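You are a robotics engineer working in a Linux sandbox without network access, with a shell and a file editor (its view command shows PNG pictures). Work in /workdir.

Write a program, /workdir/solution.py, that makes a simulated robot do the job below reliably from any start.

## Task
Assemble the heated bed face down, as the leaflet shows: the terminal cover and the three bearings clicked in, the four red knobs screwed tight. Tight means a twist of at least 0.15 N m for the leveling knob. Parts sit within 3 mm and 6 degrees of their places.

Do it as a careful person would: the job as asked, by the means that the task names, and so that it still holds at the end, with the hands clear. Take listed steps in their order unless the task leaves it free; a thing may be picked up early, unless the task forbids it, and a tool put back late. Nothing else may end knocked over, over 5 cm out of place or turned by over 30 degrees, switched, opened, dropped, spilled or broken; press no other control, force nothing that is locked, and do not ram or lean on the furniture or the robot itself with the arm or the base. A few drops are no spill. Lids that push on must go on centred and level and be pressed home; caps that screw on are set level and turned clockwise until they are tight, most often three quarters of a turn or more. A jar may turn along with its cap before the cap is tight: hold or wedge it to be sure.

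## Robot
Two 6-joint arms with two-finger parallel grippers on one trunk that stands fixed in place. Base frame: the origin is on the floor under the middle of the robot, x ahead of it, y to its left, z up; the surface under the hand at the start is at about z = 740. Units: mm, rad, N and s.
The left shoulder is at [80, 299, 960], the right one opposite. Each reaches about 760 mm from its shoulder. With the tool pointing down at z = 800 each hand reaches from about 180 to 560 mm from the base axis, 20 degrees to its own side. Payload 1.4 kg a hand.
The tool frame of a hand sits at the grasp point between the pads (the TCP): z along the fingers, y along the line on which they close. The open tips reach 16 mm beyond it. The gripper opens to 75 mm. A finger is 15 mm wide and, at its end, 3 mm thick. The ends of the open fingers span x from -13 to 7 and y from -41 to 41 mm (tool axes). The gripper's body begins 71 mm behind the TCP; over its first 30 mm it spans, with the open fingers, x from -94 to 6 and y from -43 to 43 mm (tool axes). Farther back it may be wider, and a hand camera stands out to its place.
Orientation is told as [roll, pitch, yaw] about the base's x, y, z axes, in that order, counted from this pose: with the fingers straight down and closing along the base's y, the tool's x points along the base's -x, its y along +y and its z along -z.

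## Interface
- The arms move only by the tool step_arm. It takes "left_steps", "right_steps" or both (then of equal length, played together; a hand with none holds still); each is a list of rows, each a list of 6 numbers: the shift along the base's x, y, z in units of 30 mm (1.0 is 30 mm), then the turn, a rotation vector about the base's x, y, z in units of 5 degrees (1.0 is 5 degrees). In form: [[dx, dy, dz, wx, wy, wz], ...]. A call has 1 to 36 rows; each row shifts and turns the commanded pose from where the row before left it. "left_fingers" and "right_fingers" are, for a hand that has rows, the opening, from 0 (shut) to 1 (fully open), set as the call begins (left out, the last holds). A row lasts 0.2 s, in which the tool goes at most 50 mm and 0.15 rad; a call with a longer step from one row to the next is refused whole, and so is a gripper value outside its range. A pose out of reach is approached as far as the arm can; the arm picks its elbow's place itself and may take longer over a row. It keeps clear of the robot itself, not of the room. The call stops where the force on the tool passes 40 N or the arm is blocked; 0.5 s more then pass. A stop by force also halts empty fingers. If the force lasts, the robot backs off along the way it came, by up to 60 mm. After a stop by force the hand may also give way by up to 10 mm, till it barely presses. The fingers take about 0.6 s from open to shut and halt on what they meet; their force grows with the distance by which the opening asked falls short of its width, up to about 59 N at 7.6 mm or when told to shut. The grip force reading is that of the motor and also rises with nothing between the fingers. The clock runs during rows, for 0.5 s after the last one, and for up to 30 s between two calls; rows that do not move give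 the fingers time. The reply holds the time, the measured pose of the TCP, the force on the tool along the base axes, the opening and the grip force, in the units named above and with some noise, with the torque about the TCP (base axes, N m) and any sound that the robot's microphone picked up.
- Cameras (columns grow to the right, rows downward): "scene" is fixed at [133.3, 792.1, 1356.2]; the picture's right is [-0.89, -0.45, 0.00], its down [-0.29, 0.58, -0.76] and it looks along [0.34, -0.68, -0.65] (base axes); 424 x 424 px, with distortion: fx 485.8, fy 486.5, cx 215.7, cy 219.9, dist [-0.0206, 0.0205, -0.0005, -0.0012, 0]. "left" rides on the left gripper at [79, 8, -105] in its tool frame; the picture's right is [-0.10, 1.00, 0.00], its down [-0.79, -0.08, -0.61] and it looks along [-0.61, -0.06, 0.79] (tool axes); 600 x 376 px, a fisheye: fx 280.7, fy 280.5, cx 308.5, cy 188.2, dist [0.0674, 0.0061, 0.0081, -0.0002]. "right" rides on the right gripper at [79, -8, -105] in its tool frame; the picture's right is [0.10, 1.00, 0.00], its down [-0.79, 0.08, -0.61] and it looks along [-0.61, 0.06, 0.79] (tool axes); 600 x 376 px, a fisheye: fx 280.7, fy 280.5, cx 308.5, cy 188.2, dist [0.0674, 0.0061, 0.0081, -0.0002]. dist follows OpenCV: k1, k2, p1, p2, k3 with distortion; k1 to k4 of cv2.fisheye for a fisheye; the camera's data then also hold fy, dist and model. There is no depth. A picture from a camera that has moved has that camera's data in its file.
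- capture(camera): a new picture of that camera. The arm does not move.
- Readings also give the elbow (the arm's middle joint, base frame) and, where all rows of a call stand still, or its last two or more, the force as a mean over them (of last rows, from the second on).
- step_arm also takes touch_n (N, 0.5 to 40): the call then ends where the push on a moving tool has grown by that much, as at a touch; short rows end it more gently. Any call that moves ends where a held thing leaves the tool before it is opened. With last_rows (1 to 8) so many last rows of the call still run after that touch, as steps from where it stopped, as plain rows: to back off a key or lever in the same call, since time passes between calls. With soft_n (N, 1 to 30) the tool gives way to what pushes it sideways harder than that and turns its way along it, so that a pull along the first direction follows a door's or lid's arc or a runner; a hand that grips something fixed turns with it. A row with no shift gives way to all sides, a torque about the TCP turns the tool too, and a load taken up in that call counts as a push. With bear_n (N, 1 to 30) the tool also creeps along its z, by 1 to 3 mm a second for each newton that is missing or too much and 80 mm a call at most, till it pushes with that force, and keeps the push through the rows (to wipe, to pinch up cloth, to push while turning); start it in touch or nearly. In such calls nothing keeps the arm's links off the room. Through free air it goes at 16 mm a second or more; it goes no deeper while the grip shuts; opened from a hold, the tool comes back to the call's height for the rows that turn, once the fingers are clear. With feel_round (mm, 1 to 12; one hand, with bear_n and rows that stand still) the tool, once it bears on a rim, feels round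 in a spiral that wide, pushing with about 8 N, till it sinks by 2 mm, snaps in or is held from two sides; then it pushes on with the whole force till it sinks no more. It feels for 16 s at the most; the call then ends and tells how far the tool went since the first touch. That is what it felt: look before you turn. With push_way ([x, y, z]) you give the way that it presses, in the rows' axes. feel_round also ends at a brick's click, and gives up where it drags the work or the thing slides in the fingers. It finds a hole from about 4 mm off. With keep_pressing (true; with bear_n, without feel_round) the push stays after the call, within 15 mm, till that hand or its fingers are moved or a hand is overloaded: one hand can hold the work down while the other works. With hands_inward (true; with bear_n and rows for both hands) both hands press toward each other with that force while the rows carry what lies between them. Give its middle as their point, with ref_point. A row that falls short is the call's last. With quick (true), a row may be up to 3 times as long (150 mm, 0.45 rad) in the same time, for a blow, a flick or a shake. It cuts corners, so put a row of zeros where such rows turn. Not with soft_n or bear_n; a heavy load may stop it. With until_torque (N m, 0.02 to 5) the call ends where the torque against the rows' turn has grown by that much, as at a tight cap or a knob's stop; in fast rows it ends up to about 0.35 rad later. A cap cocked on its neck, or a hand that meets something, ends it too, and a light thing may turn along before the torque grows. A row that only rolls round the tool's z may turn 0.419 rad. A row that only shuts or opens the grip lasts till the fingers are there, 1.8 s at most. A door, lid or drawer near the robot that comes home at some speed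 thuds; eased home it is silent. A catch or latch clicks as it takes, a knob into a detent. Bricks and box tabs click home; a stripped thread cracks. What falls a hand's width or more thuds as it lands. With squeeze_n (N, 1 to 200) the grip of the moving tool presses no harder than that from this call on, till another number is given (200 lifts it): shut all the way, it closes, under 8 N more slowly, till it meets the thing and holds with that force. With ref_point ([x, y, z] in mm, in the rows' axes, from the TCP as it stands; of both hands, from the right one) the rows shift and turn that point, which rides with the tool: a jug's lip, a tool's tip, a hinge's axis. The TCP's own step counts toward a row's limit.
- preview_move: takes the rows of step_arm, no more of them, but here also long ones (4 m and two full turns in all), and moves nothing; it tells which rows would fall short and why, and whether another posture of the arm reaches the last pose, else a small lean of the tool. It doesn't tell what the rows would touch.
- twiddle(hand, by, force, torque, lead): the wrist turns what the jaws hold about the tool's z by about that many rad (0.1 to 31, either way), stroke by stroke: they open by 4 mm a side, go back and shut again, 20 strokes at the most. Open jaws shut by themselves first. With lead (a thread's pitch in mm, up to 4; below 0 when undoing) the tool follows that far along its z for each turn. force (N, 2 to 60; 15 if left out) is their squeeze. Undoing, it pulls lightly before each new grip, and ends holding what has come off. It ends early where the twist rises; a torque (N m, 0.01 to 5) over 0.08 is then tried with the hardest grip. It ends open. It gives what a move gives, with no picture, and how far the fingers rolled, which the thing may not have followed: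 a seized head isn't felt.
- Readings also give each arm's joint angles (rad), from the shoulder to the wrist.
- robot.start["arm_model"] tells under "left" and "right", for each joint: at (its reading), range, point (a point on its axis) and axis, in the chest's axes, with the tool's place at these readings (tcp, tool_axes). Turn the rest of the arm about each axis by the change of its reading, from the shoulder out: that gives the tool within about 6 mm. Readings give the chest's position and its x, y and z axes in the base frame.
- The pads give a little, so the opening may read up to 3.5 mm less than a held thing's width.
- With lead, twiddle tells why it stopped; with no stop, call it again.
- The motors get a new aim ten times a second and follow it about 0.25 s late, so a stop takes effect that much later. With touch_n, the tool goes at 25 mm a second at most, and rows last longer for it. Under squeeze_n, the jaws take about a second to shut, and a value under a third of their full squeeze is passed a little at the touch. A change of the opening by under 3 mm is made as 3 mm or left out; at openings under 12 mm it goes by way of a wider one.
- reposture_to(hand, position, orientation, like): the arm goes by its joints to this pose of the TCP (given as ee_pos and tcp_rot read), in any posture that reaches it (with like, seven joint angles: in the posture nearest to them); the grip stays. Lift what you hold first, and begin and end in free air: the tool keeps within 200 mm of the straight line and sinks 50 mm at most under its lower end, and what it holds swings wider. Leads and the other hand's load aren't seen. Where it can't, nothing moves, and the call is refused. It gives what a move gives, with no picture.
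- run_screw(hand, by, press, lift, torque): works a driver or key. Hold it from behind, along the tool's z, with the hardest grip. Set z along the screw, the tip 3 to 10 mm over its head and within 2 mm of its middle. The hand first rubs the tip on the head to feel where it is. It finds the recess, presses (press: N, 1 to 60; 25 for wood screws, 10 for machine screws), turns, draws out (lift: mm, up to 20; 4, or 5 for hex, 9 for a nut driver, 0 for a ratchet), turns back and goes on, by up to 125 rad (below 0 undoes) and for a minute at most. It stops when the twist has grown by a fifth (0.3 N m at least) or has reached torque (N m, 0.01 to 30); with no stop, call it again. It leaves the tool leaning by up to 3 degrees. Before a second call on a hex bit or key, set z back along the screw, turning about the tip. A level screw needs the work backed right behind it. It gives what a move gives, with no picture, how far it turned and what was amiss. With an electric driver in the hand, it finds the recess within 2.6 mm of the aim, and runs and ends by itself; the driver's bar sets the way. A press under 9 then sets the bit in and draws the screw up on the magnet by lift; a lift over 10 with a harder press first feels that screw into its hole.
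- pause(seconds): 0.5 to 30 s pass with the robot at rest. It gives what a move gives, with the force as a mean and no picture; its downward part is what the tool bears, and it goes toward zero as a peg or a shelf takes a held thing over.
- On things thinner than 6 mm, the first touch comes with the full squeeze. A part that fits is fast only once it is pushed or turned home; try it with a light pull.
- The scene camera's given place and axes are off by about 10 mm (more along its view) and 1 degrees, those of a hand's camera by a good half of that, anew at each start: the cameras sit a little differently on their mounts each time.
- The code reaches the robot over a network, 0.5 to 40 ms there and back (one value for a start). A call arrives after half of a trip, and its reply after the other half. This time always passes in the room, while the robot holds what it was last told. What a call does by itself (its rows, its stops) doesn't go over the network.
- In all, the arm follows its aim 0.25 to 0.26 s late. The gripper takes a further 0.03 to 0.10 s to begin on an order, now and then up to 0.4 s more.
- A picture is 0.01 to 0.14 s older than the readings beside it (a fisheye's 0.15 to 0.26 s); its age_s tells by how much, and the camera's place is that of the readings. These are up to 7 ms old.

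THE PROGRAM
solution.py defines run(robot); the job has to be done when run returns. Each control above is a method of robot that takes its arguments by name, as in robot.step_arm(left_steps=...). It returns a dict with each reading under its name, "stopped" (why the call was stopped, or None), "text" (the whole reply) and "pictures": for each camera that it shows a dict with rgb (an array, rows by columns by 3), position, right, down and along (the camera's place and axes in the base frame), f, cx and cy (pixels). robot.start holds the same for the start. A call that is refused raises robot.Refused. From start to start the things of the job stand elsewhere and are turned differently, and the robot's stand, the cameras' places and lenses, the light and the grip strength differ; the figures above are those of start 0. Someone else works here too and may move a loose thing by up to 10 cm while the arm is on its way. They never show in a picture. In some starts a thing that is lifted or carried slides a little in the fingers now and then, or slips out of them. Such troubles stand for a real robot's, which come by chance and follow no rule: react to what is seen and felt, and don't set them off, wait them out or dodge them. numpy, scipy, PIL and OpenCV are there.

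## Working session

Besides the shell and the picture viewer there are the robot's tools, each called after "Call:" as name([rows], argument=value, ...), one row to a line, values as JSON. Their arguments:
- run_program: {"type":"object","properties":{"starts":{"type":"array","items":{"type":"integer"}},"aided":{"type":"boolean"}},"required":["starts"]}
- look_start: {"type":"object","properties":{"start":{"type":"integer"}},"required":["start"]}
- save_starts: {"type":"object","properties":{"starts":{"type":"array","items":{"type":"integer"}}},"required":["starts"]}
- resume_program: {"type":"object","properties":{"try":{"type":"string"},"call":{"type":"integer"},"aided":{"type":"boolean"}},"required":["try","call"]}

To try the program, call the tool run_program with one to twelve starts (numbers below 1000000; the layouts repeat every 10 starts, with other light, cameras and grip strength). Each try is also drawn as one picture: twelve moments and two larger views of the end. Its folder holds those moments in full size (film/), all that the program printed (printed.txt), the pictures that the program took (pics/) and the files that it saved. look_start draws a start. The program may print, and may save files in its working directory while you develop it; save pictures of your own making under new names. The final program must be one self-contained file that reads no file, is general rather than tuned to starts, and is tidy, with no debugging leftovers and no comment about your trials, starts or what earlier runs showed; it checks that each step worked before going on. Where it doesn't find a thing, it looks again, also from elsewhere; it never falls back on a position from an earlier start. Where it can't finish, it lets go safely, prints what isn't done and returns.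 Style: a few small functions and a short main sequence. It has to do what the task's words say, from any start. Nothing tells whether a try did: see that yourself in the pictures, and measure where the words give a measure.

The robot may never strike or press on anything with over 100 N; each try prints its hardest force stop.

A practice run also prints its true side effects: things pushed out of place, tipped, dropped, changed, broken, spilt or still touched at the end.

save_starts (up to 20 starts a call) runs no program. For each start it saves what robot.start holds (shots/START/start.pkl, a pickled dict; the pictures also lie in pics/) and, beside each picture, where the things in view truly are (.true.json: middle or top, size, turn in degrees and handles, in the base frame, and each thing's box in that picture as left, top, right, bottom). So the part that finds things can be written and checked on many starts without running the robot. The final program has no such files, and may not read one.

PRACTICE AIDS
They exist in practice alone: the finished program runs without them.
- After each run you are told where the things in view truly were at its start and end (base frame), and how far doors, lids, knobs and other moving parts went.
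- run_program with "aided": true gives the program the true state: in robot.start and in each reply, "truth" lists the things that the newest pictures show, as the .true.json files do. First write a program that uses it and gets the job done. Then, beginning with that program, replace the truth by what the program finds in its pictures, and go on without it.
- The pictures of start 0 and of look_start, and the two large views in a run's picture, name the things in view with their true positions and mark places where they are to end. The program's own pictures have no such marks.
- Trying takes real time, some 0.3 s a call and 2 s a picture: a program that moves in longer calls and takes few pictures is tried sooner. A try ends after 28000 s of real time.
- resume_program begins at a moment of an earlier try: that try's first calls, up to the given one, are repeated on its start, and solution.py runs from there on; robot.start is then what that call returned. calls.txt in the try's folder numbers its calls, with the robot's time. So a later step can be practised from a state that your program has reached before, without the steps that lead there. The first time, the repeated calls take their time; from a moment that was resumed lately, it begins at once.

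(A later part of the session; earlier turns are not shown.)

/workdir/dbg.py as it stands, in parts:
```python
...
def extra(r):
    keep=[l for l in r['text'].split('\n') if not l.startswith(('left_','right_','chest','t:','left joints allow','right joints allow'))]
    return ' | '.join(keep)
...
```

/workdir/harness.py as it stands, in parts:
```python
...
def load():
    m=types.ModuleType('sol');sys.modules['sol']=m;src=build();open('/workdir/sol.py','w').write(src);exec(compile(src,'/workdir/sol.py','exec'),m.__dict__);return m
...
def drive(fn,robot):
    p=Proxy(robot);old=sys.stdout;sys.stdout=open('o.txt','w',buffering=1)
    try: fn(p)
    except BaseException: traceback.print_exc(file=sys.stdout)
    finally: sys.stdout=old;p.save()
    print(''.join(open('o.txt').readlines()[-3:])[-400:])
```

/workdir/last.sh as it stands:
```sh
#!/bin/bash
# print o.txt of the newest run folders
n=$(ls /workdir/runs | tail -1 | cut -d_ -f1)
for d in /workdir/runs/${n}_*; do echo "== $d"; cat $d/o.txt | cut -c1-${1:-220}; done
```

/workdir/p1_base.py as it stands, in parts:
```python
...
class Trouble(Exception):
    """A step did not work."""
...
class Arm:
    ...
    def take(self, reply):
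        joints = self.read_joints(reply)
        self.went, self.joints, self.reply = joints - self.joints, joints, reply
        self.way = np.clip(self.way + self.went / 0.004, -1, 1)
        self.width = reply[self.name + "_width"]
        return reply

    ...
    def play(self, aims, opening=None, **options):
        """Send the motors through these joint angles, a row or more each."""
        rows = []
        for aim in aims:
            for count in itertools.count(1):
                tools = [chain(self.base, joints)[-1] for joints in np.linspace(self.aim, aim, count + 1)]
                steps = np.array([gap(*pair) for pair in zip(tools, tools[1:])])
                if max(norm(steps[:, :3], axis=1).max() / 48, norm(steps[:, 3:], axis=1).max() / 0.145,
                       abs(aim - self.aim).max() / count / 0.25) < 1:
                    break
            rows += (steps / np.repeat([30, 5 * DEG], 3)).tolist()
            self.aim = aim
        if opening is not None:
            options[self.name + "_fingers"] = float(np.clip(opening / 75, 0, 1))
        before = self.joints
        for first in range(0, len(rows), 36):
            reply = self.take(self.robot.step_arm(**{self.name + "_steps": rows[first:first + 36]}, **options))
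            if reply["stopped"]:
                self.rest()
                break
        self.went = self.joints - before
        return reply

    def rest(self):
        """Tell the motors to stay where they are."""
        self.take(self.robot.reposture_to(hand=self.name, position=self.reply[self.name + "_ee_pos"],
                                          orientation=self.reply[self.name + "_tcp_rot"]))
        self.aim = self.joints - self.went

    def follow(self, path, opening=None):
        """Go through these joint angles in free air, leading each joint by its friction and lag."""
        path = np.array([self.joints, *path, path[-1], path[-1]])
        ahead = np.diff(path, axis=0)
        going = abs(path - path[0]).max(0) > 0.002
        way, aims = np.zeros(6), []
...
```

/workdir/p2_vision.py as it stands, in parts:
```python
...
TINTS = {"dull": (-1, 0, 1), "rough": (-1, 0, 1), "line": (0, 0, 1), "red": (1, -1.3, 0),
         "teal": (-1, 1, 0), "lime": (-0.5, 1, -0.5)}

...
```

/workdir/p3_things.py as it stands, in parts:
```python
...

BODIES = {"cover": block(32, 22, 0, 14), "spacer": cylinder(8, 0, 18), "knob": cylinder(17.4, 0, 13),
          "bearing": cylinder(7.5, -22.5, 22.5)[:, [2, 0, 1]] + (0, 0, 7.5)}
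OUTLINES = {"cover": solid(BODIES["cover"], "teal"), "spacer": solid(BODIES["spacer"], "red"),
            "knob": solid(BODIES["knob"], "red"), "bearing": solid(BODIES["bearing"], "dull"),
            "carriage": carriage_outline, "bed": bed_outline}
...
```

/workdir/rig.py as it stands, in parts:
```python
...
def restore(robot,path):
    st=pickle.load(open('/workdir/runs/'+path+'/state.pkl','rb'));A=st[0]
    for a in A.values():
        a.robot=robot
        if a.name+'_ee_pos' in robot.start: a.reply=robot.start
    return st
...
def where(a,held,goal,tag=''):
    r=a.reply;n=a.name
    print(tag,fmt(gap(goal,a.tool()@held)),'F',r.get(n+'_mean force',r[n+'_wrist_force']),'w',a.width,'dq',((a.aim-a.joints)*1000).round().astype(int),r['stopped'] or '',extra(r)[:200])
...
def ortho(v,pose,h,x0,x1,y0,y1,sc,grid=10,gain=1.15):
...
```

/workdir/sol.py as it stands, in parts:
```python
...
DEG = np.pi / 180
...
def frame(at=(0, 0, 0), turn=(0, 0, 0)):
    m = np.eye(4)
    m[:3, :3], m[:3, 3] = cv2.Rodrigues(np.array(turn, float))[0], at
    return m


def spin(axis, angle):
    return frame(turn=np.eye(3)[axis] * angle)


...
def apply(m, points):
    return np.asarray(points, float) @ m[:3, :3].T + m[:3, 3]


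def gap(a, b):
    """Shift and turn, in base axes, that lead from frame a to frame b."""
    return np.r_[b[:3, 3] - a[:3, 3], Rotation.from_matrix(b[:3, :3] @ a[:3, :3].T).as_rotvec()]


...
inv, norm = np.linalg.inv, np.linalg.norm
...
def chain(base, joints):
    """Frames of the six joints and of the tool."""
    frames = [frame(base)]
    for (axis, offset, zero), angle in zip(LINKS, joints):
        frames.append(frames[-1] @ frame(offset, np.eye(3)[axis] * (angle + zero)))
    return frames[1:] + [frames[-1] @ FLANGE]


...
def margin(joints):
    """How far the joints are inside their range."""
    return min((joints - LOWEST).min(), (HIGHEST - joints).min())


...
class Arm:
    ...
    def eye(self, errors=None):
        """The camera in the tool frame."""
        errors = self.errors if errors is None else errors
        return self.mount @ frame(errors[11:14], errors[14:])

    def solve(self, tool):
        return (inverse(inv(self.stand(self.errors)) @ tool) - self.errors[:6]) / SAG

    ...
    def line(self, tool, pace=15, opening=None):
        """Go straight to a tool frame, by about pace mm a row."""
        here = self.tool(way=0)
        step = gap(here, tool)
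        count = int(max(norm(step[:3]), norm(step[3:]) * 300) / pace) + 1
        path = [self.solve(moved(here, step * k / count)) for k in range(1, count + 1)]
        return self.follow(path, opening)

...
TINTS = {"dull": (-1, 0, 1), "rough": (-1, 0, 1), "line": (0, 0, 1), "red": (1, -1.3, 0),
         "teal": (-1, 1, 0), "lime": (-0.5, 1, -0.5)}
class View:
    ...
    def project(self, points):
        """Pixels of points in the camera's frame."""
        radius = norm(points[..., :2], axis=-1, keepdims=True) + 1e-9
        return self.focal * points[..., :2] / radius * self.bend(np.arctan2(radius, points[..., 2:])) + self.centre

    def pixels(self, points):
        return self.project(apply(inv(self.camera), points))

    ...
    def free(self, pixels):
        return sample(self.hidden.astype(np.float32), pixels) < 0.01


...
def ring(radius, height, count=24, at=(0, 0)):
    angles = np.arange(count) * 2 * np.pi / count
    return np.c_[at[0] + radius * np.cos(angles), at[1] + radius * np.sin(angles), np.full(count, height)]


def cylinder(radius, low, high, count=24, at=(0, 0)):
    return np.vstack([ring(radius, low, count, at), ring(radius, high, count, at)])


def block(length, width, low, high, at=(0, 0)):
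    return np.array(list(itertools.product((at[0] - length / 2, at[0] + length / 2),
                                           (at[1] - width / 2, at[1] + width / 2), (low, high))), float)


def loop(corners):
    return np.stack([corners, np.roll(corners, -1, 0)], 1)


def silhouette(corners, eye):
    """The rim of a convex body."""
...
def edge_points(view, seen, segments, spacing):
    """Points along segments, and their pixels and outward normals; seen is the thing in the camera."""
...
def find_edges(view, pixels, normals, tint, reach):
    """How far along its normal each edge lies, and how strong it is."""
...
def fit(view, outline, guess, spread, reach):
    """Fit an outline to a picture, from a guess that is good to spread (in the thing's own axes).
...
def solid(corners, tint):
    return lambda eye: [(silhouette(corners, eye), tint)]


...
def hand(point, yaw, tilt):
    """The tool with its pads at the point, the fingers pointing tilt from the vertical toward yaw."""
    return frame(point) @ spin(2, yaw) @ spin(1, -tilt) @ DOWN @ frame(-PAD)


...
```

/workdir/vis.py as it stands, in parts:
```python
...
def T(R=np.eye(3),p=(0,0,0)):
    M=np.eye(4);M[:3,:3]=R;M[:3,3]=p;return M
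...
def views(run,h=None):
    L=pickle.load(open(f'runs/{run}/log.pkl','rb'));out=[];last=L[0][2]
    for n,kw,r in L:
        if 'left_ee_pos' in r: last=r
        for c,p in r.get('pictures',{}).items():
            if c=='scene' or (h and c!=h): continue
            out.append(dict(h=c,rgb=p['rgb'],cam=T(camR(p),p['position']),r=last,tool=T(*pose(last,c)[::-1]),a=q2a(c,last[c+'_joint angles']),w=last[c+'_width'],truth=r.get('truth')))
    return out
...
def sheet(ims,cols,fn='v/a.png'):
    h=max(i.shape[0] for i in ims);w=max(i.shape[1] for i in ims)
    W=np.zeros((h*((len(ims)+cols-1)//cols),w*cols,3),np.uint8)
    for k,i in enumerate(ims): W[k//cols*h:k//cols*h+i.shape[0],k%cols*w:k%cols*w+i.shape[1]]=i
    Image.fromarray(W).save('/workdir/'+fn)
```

```bash
cd /workdir
cat > solution.py <<'E'
import sys
sys.path.insert(0,'/workdir')
import harness,pickle,time
S=harness.load()
from sol import *
from dbg import *
from rig import *
def main(robot):
    A,V,TR=restore(robot,'032_start0');rng=np.random.default_rng(0);out=[]
    for n in('left','right'):
      a=A[n];k=0
      while k<(700 if n=='left' else 300):
        p=np.array([rng.uniform(200,400),a.side*rng.uniform(-150,450),rng.uniform(748,900)])
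        az=np.arctan2(*(p[:2]-a.base[:2])[::-1]);T=hand(p,az+rng.uniform(-1.9,1.9),rng.uniform(-.8,.9))
        q=a.solve(T)
        if margin(q)<.03 or (T@a.eye())[0,3]>330: continue
        k+=1
        g=gap(chain(a.base,a.aim)[-1],chain(a.base,q)[-1])/np.repeat([30,5*DEG],3)
        try: r=robot.preview_move(**{n+'_steps':[g.tolist()]});t=extra(r)
        except robot.Refused as e: t='REF '+str(e)
        out.append((n,q,T,T@a.eye(),t))
        if k<4: print(t,list(r))
    pickle.dump(out,open('probe.pkl','wb'));print('\n\n\n')
def run(robot): harness.drive(main,robot)
E
```

```text
(no output)
```

Call:
resume_program(try="032_start0", call=84, aided=true)

```text
start 0: the program ran to its end; ended at 154 s after 1000 calls; force stops 0; side effects: none; picture: runs/033_start0/film.png
truly, at the start (base frame, mm): heated bed middle [470.0, 100.0, 763.0], turned -90.0 degrees; silicone spacer middle [638.0, 140.0, 749.0], turned -167.0 degrees; silicone spacer middle [310.0, 474.0, 749.0], turned 56.0 degrees; silicone spacer middle [471.0, 228.0, 749.0], turned -121.0 degrees; silicone spacer middle [309.0, 434.0, 749.0], turned 115.0 degrees; bed carriage middle [441.0, -232.0, 752.0], turned -83.0 degrees; terminal cover middle [523.0, 428.0, 747.0], turned 69.0 degrees; linear bearing middle [402.0, 329.0, 747.0], turned -77.0 degrees; linear bearing middle [315.0, 232.0, 747.0], turned -21.0 degrees; linear bearing middle [602.0, 303.0, 747.0], turned -72.0 degrees; leveling knob middle [331.0, 20.0, 746.0], turned 42.0 degrees; leveling knob middle [534.0, -90.0, 746.0], turned 155.0 degrees; leveling knob middle [459.0, -67.0, 746.0], turned 168.0 degrees; leveling knob middle [296.0, -202.0, 746.0], turned -168.0 degrees; bearing rest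 middle [505.0, 310.0, 748.0], turned -90.0 degrees
truly, at the end (base frame, mm): heated bed middle [470.0, 100.0, 763.0], turned -90.0 degrees; silicone spacer middle [638.0, 140.0, 749.0], turned -167.0 degrees; silicone spacer middle [310.0, 474.0, 749.0], turned 56.0 degrees; silicone spacer middle [471.0, 228.0, 749.0], turned -121.0 degrees; silicone spacer middle [309.0, 434.0, 749.0], turned 115.0 degrees; bed carriage middle [441.0, -232.0, 752.0], turned -83.0 degrees; terminal cover middle [523.0, 428.0, 747.0], turned 69.0 degrees; linear bearing middle [402.0, 329.0, 747.0], turned -77.0 degrees; linear bearing middle [315.0, 232.0, 747.0], turned -21.0 degrees; linear bearing middle [602.0, 303.0, 747.0], turned -72.0 degrees; leveling knob middle [331.0, 20.0, 746.0], turned 42.0 degrees; leveling knob middle [534.0, -90.0, 746.0], turned 155.0 degrees; leveling knob middle [459.0, -67.0, 746.0], turned 168.0 degrees; leveling knob middle [296.0, -202.0, 746.0], turned -168.0 degrees; bearing rest middle [505.0, 310.0, 748.0], turned -90.0 degrees
```

```bash
cd /workdir && ./last.sh 400; cat > t22.py <<'E'
import harness,pickle,re;S=harness.load()
from sol import *
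from collections import Counter
O=pickle.load(open('runs/033_start0/probe.pkl','rb'))
print(Counter(re.sub(r'-?[\d.]+','#',o[4])[:130].replace('right','left') for o in O).most_common(8))
import matplotlib;matplotlib.use('Agg');import matplotlib.pyplot as P
f,ax=P.subplots(2,3,figsize=(15,9))
bad=np.array(['body' in o[4] for o in O]);oth=np.array(['short' in o[4] for o in O])&~bad
for k,(nm,pts) in enumerate((('cam',[o[3][:3,3] for o in O]),('back',[apply(o[2],(-44,0,-166)) for o in O]),('body',[apply(o[2],(-94,0,-90)) for o in O]))):
    pts=np.array(pts);c=np.where(bad,'r',np.where(oth,'b','g'))
    ax[0,k].scatter(pts[:,1],pts[:,0],c=c,s=7);ax[0,k].set_title(nm);ax[1,k].scatter(pts[:,0],pts[:,2],c=c,s=7);ax[0,k].grid()
P.tight_layout();P.savefig('v/a.png',dpi=80)
E
python3 t22.py
```

```text
== /workdir/runs/033_start0
every row is in reach ['stopped', 'text', 'every row is in reach', 'truth', 'pictures']
every row is in reach ['stopped', 'text', 'every row is in reach', 'truth', 'pictures']
every row is in reach ['stopped', 'text', 'every row is in reach', 'truth', 'pictures']
every row is in reach ['stopped', 'text', 'every row is in reach', 'truth', 'pictures']
right hand would fall short: row 1 (row 1: the arm would meet the robot's body; short by 67.0 mm and 0.454 rad; no clear posture reaches the last pose from here) ['stopped', 'text', 'right hand would fall short', 'truth', 'pictures']
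every row is in reach ['stopped', 'text', 'every row is in reach', 'truth', 'pictures']




[('every row is in reach', 846), ("left hand would fall short: row # (row #: the arm would meet the robot's body; short by # mm and # rad; no clear posture reaches t", 77), ("left hand would fall short: row # (row #: the arm would meet the robot's body; short by # mm and # rad; no clear posture reaches ", 43), ("left hand would fall short: row # (row #: the arm would meet the robot's body; short by # mm and # rad; another posture of the arm", 18), ("left hand would fall short: row # (row #: the arm would meet the robot's body; short by # mm and # rad; another posture of the ar", 16)]Traceback (most recent call last):
  File "/workdir/t22.py", line 6, in <module>
    import matplotlib;matplotlib.use('Agg');import matplotlib.pyplot as P
    ^^^^^^^^^^^^^^^^^
ModuleNotFoundError: No module named 'matplotlib'
```

```bash
cd /workdir && cat > t22.py <<'E'
import harness,pickle,re;S=harness.load()
from sol import *
import vis
O=pickle.load(open('runs/033_start0/probe.pkl','rb'))
bad=np.array(['body' in o[4] for o in O])
ims=[]
for k,(nm,pts) in enumerate((('cam',[o[3][:3,3] for o in O]),('back',[apply(o[2],(-44,0,-166)) for o in O]),('body',[apply(o[2],(-94,0,-90)) for o in O]))):
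    pts=np.array(pts);pts[:,1]*=[1 if o[0]=='left' else -1 for o in O]
    for mode in (0,1):
        im=np.full((450,750,3),255,np.uint8)
        for g in range(0,500,50): cv2.line(im,(0,g),(750,g),(220,220,220),1);cv2.putText(im,str(g),(0,g+10),0,.35,(0,0,0))
        for g in range(-200,550,100): cv2.line(im,(g+200,0),(g+200,450),(220,220,220),1);cv2.putText(im,str(g if not mode else g//2+800),(g+200,445),0,.35,(0,0,0))
        for p,b in zip(pts,bad): cv2.circle(im,(int(p[1]+200) if not mode else int((p[2]-800)*2+200),int(p[0])),2,(255,0,0) if b else (0,170,0),-1)
        cv2.putText(im,nm,(50,20),0,.6,(0,0,0));ims.append(im)
vis.sheet(ims[:4],2)
E
python3 t22.py
```

```text
(no output)
```

View /workdir/v/a.png

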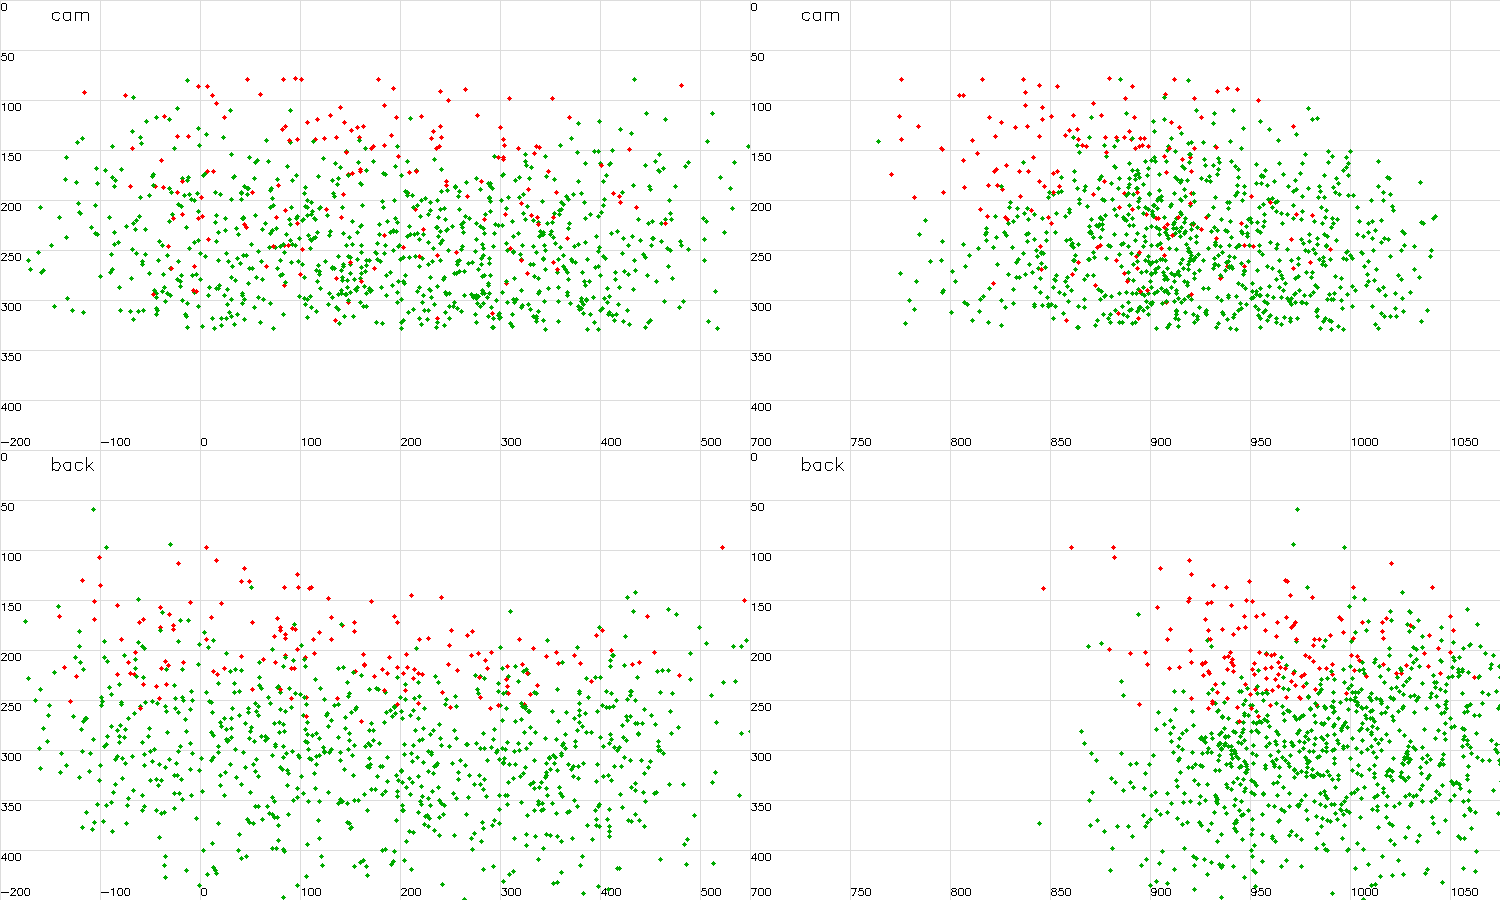

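```bash
cd /workdir && cat > t23.py <<'E'
import harness,pickle,re;S=harness.load()
from sol import *
O=pickle.load(open('runs/033_start0/probe.pkl','rb'))
bad=np.array(['body' in o[4] for o in O]);T=np.array([o[2] for o in O]);Q=np.array([o[1] for o in O])
P=np.array(list(itertools.product((-94,-44,0,40,79),(0,),(-220,-190,-166,-130,-105,-70,0))),float)
W=np.einsum('nij,pj->npi',T[:,:3,:3],P)+T[:,None,:3,3]
res=[]
for i in range(len(P)):
  for j in range(i):
    for ti in np.arange(150,300,10):
        rem=bad&(W[:,i,0]>ti)
        tj=W[rem,j,0].max() if rem.any() else 0
        ok=(W[:,i,0]>ti)&(W[:,j,0]>tj);res.append((ok.sum(),P[i],ti,P[j],tj))
res.sort(key=lambda r:-r[0]);print((~bad).sum())
for r in res[:8]: print(r)
back=apply;B=np.array([apply(t,(-44,0,-166)) for t in T]);C=np.array([o[3][:3,3] for o in O])
for k in np.argsort(-B[:,0]*bad)[:14]: print(O[k][0],B[k].round(),C[k].round(),Q[k].round(2),re.findall(r'short by (.*?);',O[k][4]))
E
python3 t23.py
cat > t24.py <<'E'
import harness,pickle;S=harness.load()
from sol import *
from dbg import *
from rig import fmt
import vis,sys
W=[(s,)+w for s in (3,7,11) for w in pickle.load(open(f'runs/032_start{s}/views.pkl','rb'))]
M={'cover':(lambda d:block(d[0],d[1],0,d[2]),'teal',[31.6,21.6,13.6]),'spacer':(lambda d:cylinder(d[0],0,d[1]),'red',[8,18]),'knob':(lambda d:cylinder(d[0],0,d[1]),'red',[17.4,13])}
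for kind in ('cover','spacer','knob'):
  body,tint,d0=M[kind]
  for S_ in (3,7,11):
    d=np.array(d0,float);R=[]
    for s,k,p,v in W:
        if k!=kind or s!=S_: continue
        q,sh=fit(v,solid(body(d),tint),p,(8,8,.05,.001,.001,.1 if kind=='cover' else 1e-4),10)
        if sh<.5: continue
        seen=inv(v.camera)@q;B=body(d);seg=silhouette(B,inv(seen)[:3,3])
        idx=np.array([[norm(B-e,axis=1).argmin() for e in sg] for sg in seg])
        pts,uv,n=edge_points(v,seen,seg,1.5);f=v.free(uv);o,st=find_edges(v,uv,n,tint,3);ok=f&(st>20)
        dd=seg[:,1]-seg[:,0];t=np.clip(((pts[:,None]-seg[:,0])*dd).sum(-1)/(dd*dd).sum(-1),0,1);i=norm(seg[:,0]+t[...,None]*dd-pts[:,None],axis=-1).argmin(1)
        t=t[np.arange(len(i)),i];R.append((v,seen,idx[i][ok],t[ok],(uv+o[:,None]*n)[ok],n[ok]))
    nd=len(d)
    def res(x):
        r=[];B=body(x[:nd])
        for k,(v,seen,ix,t,uv,n) in enumerate(R):
            e=x[nd+4*k:nd+4*k+4];P=B[ix[:,0]]+t[:,None]*(B[ix[:,1]]-B[ix[:,0]])
            r.append(((v.project(apply(seen@frame(e[:3],(0,0,e[3]/50*(kind=='cover'))),P))-uv)*n).sum(1));r.append([e[2]/.7,e[3]/10])
        return np.concatenate(r)
    x=least_squares(res,np.r_[d,np.zeros(4*len(R))],loss='soft_l1',f_scale=.5);print(kind,S_,len(R),x.x[:nd].round(2),'z',x.x[nd+2::4].round(1),'rms',res(x.x).std().round(2))
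ims=[]
for s,k,p,v in W:
    if k in('knob','bearing'):
        c=v.pixels(apply(p,(0,0,7))).astype(int);ims.append(cv2.resize(np.clip(v.rgb,0,255).astype(np.uint8)[max(c[1]-55,0):,c[0]-55:][:110,:110],None,fx=2,fy=2,interpolation=cv2.INTER_CUBIC))
vis.sheet(ims[::2],6)
E
python3 t24.py
```

```text
846
(np.int64(670), array([  40.,    0., -166.]), np.int64(200), array([-44.,   0., -70.]), np.float64(244.37690318695326))
(np.int64(662), array([  40.,    0., -166.]), np.int64(200), array([ -44.,    0., -105.]), np.float64(246.9341710992648))
(np.int64(655), array([  40.,    0., -166.]), np.int64(200), array([ -44.,    0., -130.]), np.float64(249.66770012563097))
(np.int64(652), array([  40.,    0., -190.]), np.int64(190), array([-44.,   0., -70.]), np.float64(252.42408987482926))
(np.int64(652), array([  79.,    0., -190.]), np.int64(170), array([-44.,   0., -70.]), np.float64(244.37690318695326))
(np.int64(650), array([  79.,    0., -166.]), np.int64(160), array([ -44.,    0., -130.]), np.float64(256.0503338418374))
(np.int64(648), array([  40.,    0., -190.]), np.int64(200), array([-44.,   0., -70.]), np.float64(244.37690318695326))
(np.int64(648), array([  79.,    0., -166.]), np.int64(160), array([ -44.,    0., -166.]), np.float64(254.50273760444807))
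left [271. 162. 945.] [173. 153. 852.] [-0.58  0.23  2.49  0.21  0.19  0.78] ['16.0 mm and 0.017 rad']
right [ 266. -107.  954.] [ 149. -172.  910.] [ 0.75  0.36  2.24  0.74  0.01 -0.4 ] ['178.0 mm and 0.262 rad']
right [258.  60. 929.] [172.  -7. 839.] [ 1.07  0.72  1.75  0.53 -0.14 -0.58] ['30.0 mm and 0.035 rad']
right [ 258. -291.  951.] [ 146. -304.  866.] [ 0.04  0.05  2.69  0.29 -0.05 -0.1 ] ['84.0 mm and 0.07 rad']
left [258. 251. 944.] [146. 240. 868.] [-0.25  0.1   2.66  0.25  0.03  0.46] ['120.0 mm and 0.122 rad']
right [ 256. -299.  960.] [ 148. -237.  893.] [ 0.    0.03  2.64  0.5  -0.06 -0.69] ['101.0 mm and 0.297 rad']
left [255. 325. 895.] [193. 207. 921.] [ 0.13  0.43  2.58  0.49 -0.58  0.98] ['33.0 mm and 0.175 rad']
right [ 254. -198.  983.] [ 147. -174.  895.] [ 0.48 -0.    2.55  0.51 -0.18 -0.87] ['135.0 mm and 0.227 rad']
right [ 254. -218.  931.] [ 218. -354.  914.] [ 0.4   0.27  2.54  0.62 -0.31  0.73] ['17.0 mm and 0.122 rad']
left [ 251. -130.  931.] [219.  -1. 903.] [-1.15  1.04  1.11  1.22 -0.04 -0.06] ['56.0 mm and 0.14 rad']
left [249. 138. 921.] [182. 247. 877.] [-0.71  0.37  2.42  0.46 -0.04 -0.2 ] ['29.0 mm and 0.087 rad']
left [249. -41. 975.] [186. -45. 855.] [-1.07  0.56  1.8   0.62  0.61  1.3 ] ['10.0 mm and 0.017 rad']
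left [248.  91. 939.] [186.  78. 819.] [-0.84  0.34  2.37  0.22  0.57  1.19] ['59.0 mm and 0.122 rad']
left [248. 281. 975.] [128. 300. 915.] [-0.1  -0.06  2.63  0.56 -0.05  0.06] ['77.0 mm and 0.017 rad']
cover 3 8 [31.6  21.58 13.39] z [-0.6 -0.   0.  -0.   0.   0.2  0.3 -0. ] rms 0.24
cover 7 8 [31.62 21.56 13.34] z [-0.  -0.  -0.   0.4 -0.2  0.  -0.   0. ] rms 0.18
cover 11 8 [31.46 21.41 13.52] z [ 0.4  0.   0.1 -0.  -0.3 -0.3 -0.   0. ] rms 0.47
spacer 3 8 [ 7.95 17.35] z [ 0.2 -0.3 -0.3  0.1  0.2  0.  -0.2  0.1] rms 0.18
spacer 7 4 [ 7.96 17.35] z [ 0.2 -0.2  0.  -0. ] rms 0.15
spacer 11 8 [ 7.93 17.36] z [ 0.1 -0.2 -0.2 -0.1  0.1  0.4 -0.  -0. ] rms 0.17
knob 3 4 [17.84 10.55] z [-0.4  0.9 -0.2  0.2] rms 0.64
knob 7 3 [17.73 10.72] z [ 0.1  0.  -0.2] rms 0.74
knob 11 1 [17.64 10.57] z [0.] rms 0.52
```

View /workdir/v/a.png

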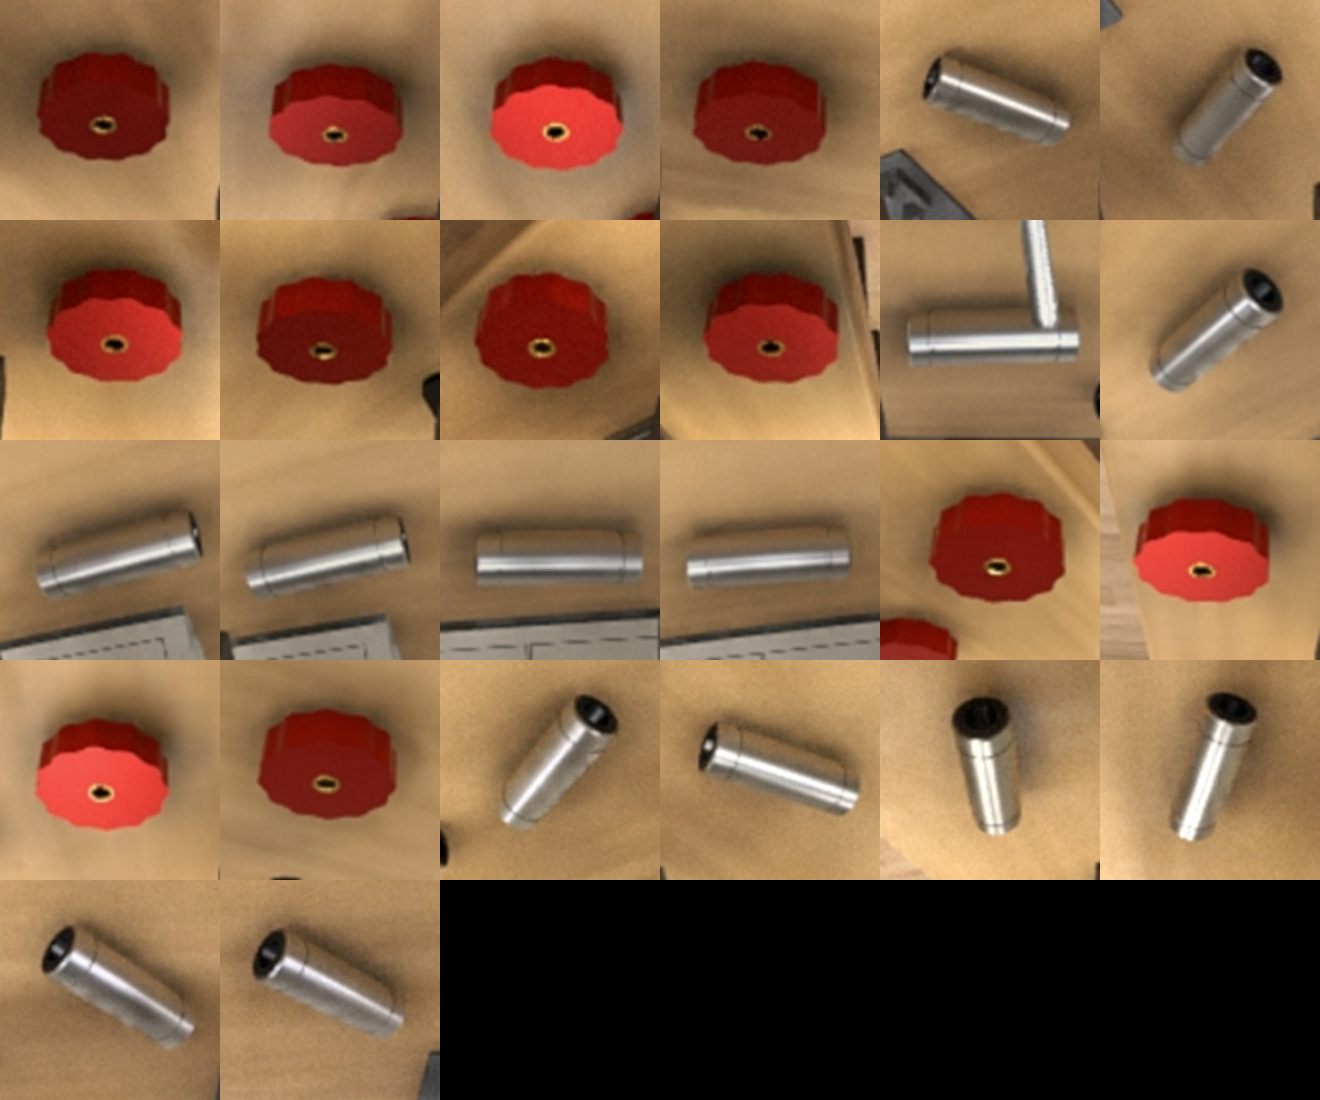

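```bash
cd /workdir && cat > t25.py <<'E'
import harness,pickle;S=harness.load()
from sol import *
from dbg import *
from rig import fmt,ortho
import vis,sys
W=[(s,)+w for s in (3,7,11) for w in pickle.load(open(f'runs/032_start{s}/views.pkl','rb'))]
S.TINTS['brass']=(0,1,0)
A=np.arange(72)*5*DEG
def rim(d): return (d[0]-d[1]*abs(np.sin(6*A)))[:,None]*np.c_[np.cos(A),np.sin(A)]
def outl(d):
    def f(eye):
        seg=loop(np.c_[rim(d),np.full(72,d[3])]);mid=seg.mean(1)[:,:2];face=((eye[:2]-mid)*mid).sum(1)/norm(mid,axis=1)/norm(eye[:2]-mid,axis=1)
        seg[face>0,:,2]=d[2]
        return [(seg[abs(face)>.3],'red'),(loop(ring(d[4],d[5])),'brass')]
    return f
ims=[]
for S_ in (3,7,11):
    d=np.array([18,.9,1,12,3.7,12.5]);R=[]
    for s,k,p,v in W:
        if k!='knob' or s!=S_: continue
        q,sh=fit(v,solid(cylinder(17.6,1,12),'red'),p,(8,8,.05,.001,.001,1e-4),10)
        q,sh=max((fit(v,outl(d),q@spin(2,y*DEG),(2,2,.05,.001,.001,.1),3) for y in(0,10,20)),key=lambda r:r[1])
        seen=inv(v.camera)@q;eye=inv(seen)[:3,3];obs=[]
        for j,(seg,tint) in enumerate(outl(d)(eye)):
            pts,uv,n=edge_points(v,seen,seg,1);f=v.free(uv);o,st=find_edges(v,uv,n,tint,2);ok=f&(st>20)
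            dd=seg[:,1]-seg[:,0];t=np.clip(((pts[:,None]-seg[:,0])*dd).sum(-1)/(dd*dd).sum(-1),0,1);i=norm(seg[:,0]+t[...,None]*dd-pts[:,None],axis=-1).argmin(1)
            t=t[np.arange(len(i)),i];obs.append((i[ok],t[ok],(uv+o[:,None]*n)[ok],n[ok],seg.shape))
        R.append((v,seen,eye,obs));print(round(sh,2),end=' ')
        if len(ims)<6 and len(R)<3: ims.append(ortho(v,q,12,-22,22,-22,22,10,2,1.2))
    nd=6
    base=[[sg for sg,_ in outl(d)(r[2])] for r in R]
    def segs(x,sg,j):
        if j: return loop(ring(x[4],x[5]))
        ang=np.arctan2(sg[...,1],sg[...,0]);r=x[0]-x[1]*abs(np.sin(6*ang));return np.stack([r*np.cos(ang),r*np.sin(ang),np.where(sg[...,2]<5,x[2],x[3])],-1)
    def res(x):
        r=[[(x[2]+x[3]-13)/.3]]
        for k,(v,seen,eye,obs) in enumerate(R):
            e=x[nd+4*k:nd+4*k+4]
            for j,(i,t,uv,n,_) in enumerate(obs):
                sg=segs(x,base[k][j],j);P=sg[i,0]+t[:,None]*(sg[i,1]-sg[i,0])
                r.append(((v.project(apply(seen@frame(e[:3],(0,0,e[3]/50)),P))-uv)*n).sum(1))
            r.append([e[2]/.7,e[3]/10])
        return np.concatenate(r)
    x=least_squares(res,np.r_[d,np.zeros(4*len(R))],loss='soft_l1',f_scale=.5);print(S_,len(R),x.x[:nd].round(2),'z',x.x[nd+2::4].round(1),'rms',res(x.x).std().round(2))
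vis.sheet(ims,3)
E
python3 t25.py
```

```text
0.91 0.93 0.93 0.95 0.93 0.94 0.91 0.94 3 8 [18.17  1.02  1.28 11.73  3.9  11.69] z [-0.5 -0.1  0.5 -0.6  1.1 -0.1  0.1  0.2] rms 0.22
0.92 0.85 0.91 0.94 0.89 0.92 0.93 0.94 7 8 [18.18  1.02  1.31 11.69  3.86 11.66] z [-0.  -0.7 -0.2  0.1  0.   0.2  0.3 -0.1] rms 0.27
0.86 0.88 0.92 0.93 0.93 0.92 0.87 0.94 11 8 [18.18  1.04  1.32 11.7   3.85 11.62] z [ 0.4 -0.   0.2  0.   0.5 -0.7  0.2 -0.7] rms 0.23
```

View /workdir/v/a.png

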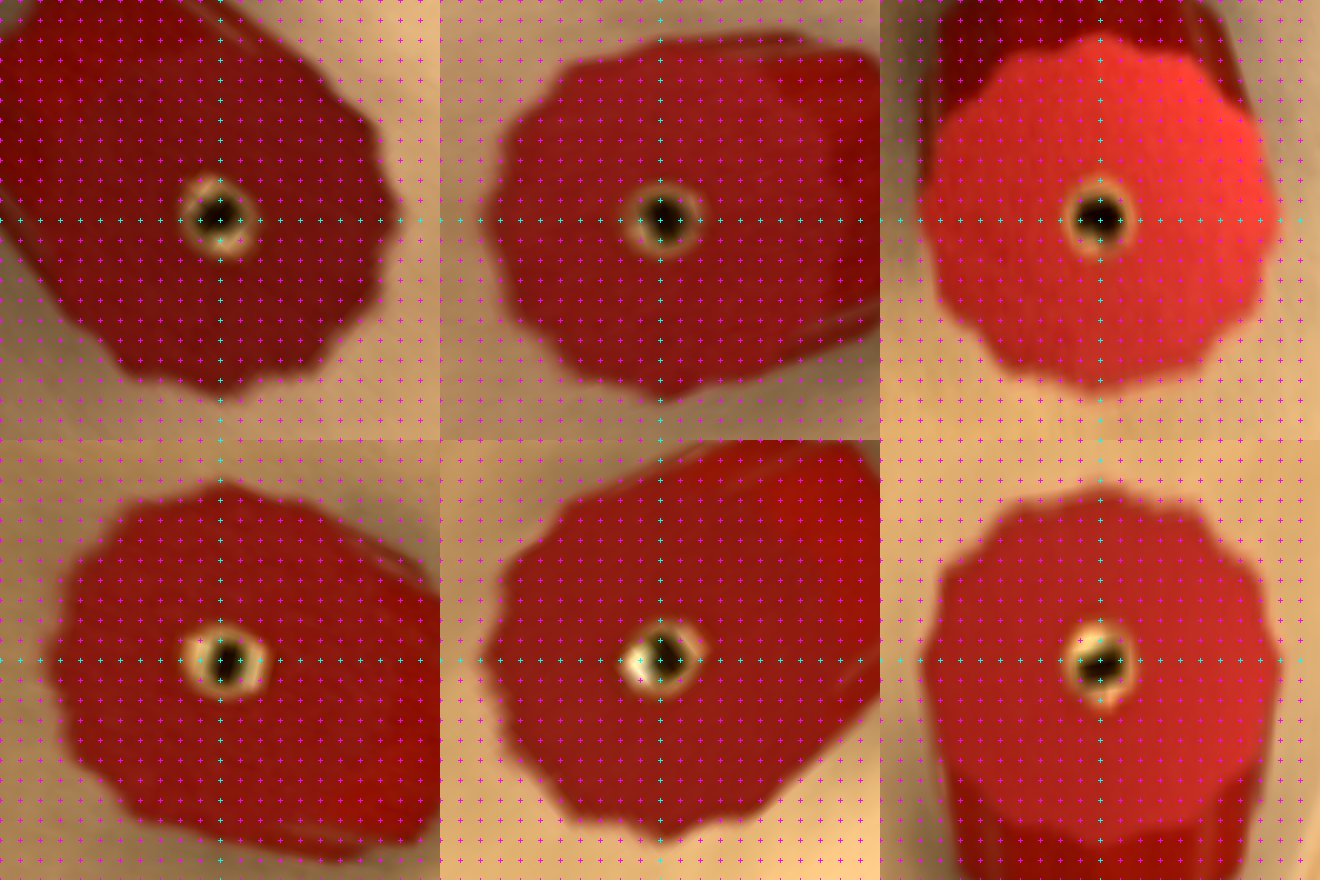

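```bash
cd /workdir && sed -i 's|(x\[2\]+x\[3\]-13)/.3|(x[2]+x[3]-13)/30|' t25.py && python3 t25.py && python3 - <<'E'
s=open('/workdir/p3_things.py').read()
s=s.replace('''BODIES = {"cover": block(32, 22, 0, 14), "spacer": cylinder(8, 0, 18), "knob": cylinder(17.4, 0, 13),''','''def knob_outline(eye):
    """The scalloped rim, low where it faces the eye and high where it doesn't, and the brass nut."""
    rim = ring(1, 0, 72)
    rim = loop(rim * (18.05 - abs(np.sin(np.arange(72) * np.pi / 6)))[:, None])
    middle = rim.mean(1)[:, :2]
    facing = ((eye[:2] - middle) * middle).sum(1) / norm(middle, axis=1) / norm(eye[:2] - middle, axis=1)
    rim[..., 2] = np.where(facing > 0, 2.2, 12.6)[:, None]
    return [(rim[abs(facing) > 0.3], "red"), (loop(ring(3.85, 12.55)), "brass")]


BODIES = {"cover": block(31.6, 21.6, 0, 13.45), "spacer": cylinder(7.96, 0.3, 17.65), "knob": cylinder(17.5, 2.2, 12.6),''')
s=s.replace('''"knob": solid(BODIES["knob"], "red"), "bearing"''','''"knob": knob_outline, "bearing"''')
open('/workdir/p3_things.py','w').write(s)
s=open('/workdir/p2_vision.py').read()
s=s.replace('''"teal": (-1, 1, 0), ''','''"brass": (0, 1, 0), "teal": (-1, 1, 0), ''')
open('/workdir/p2_vision.py','w').write(s)
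s=open('/workdir/p1_base.py').read()
s=s.replace('''            if reply["stopped"]:
                self.rest()
                break
''','''            if any("out of reach" in key for key in reply):
                self.rest()
                raise Trouble("the %s arm fell short of a pose" % self.name)
            if reply["stopped"]:
                self.rest()
                break
''')
s=s.replace('''        self.take(self.robot.reposture_to(hand=self.name, position=self.reply[self.name + "_ee_pos"],
                                          orientation=self.reply[self.name + "_tcp_rot"]))
        self.aim = self.joints - self.went
''','''        self.aim = self.joints
        try:
            self.take(self.robot.reposture_to(hand=self.name, position=self.reply[self.name + "_ee_pos"],
                                              orientation=self.reply[self.name + "_tcp_rot"]))
        except self.robot.Refused:
            pass
''')
open('/workdir/p1_base.py','w').write(s)
E
```

```text
0.91 0.93 0.93 0.95 0.93 0.94 0.91 0.94 3 8 [18.    1.01  2.48 12.8   3.86 12.77] z [-0.6 -0.2  0.2 -0.4  1.   0.1 -0.1  0.3] rms 0.22
0.92 0.85 0.91 0.94 0.89 0.92 0.93 0.94 7 8 [18.23  1.02  0.93 11.36  3.87 11.32] z [ 0.  -0.6 -0.1  0.1  0.1  0.1  0.4 -0.1] rms 0.27
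0.86 0.88 0.92 0.93 0.93 0.92 0.87 0.94 11 8 [17.8   1.02  3.72 13.83  3.76 13.76] z [ 0.2 -0.1 -0.2  0.4  0.5 -0.1 -0.1 -0.3] rms 0.23
```

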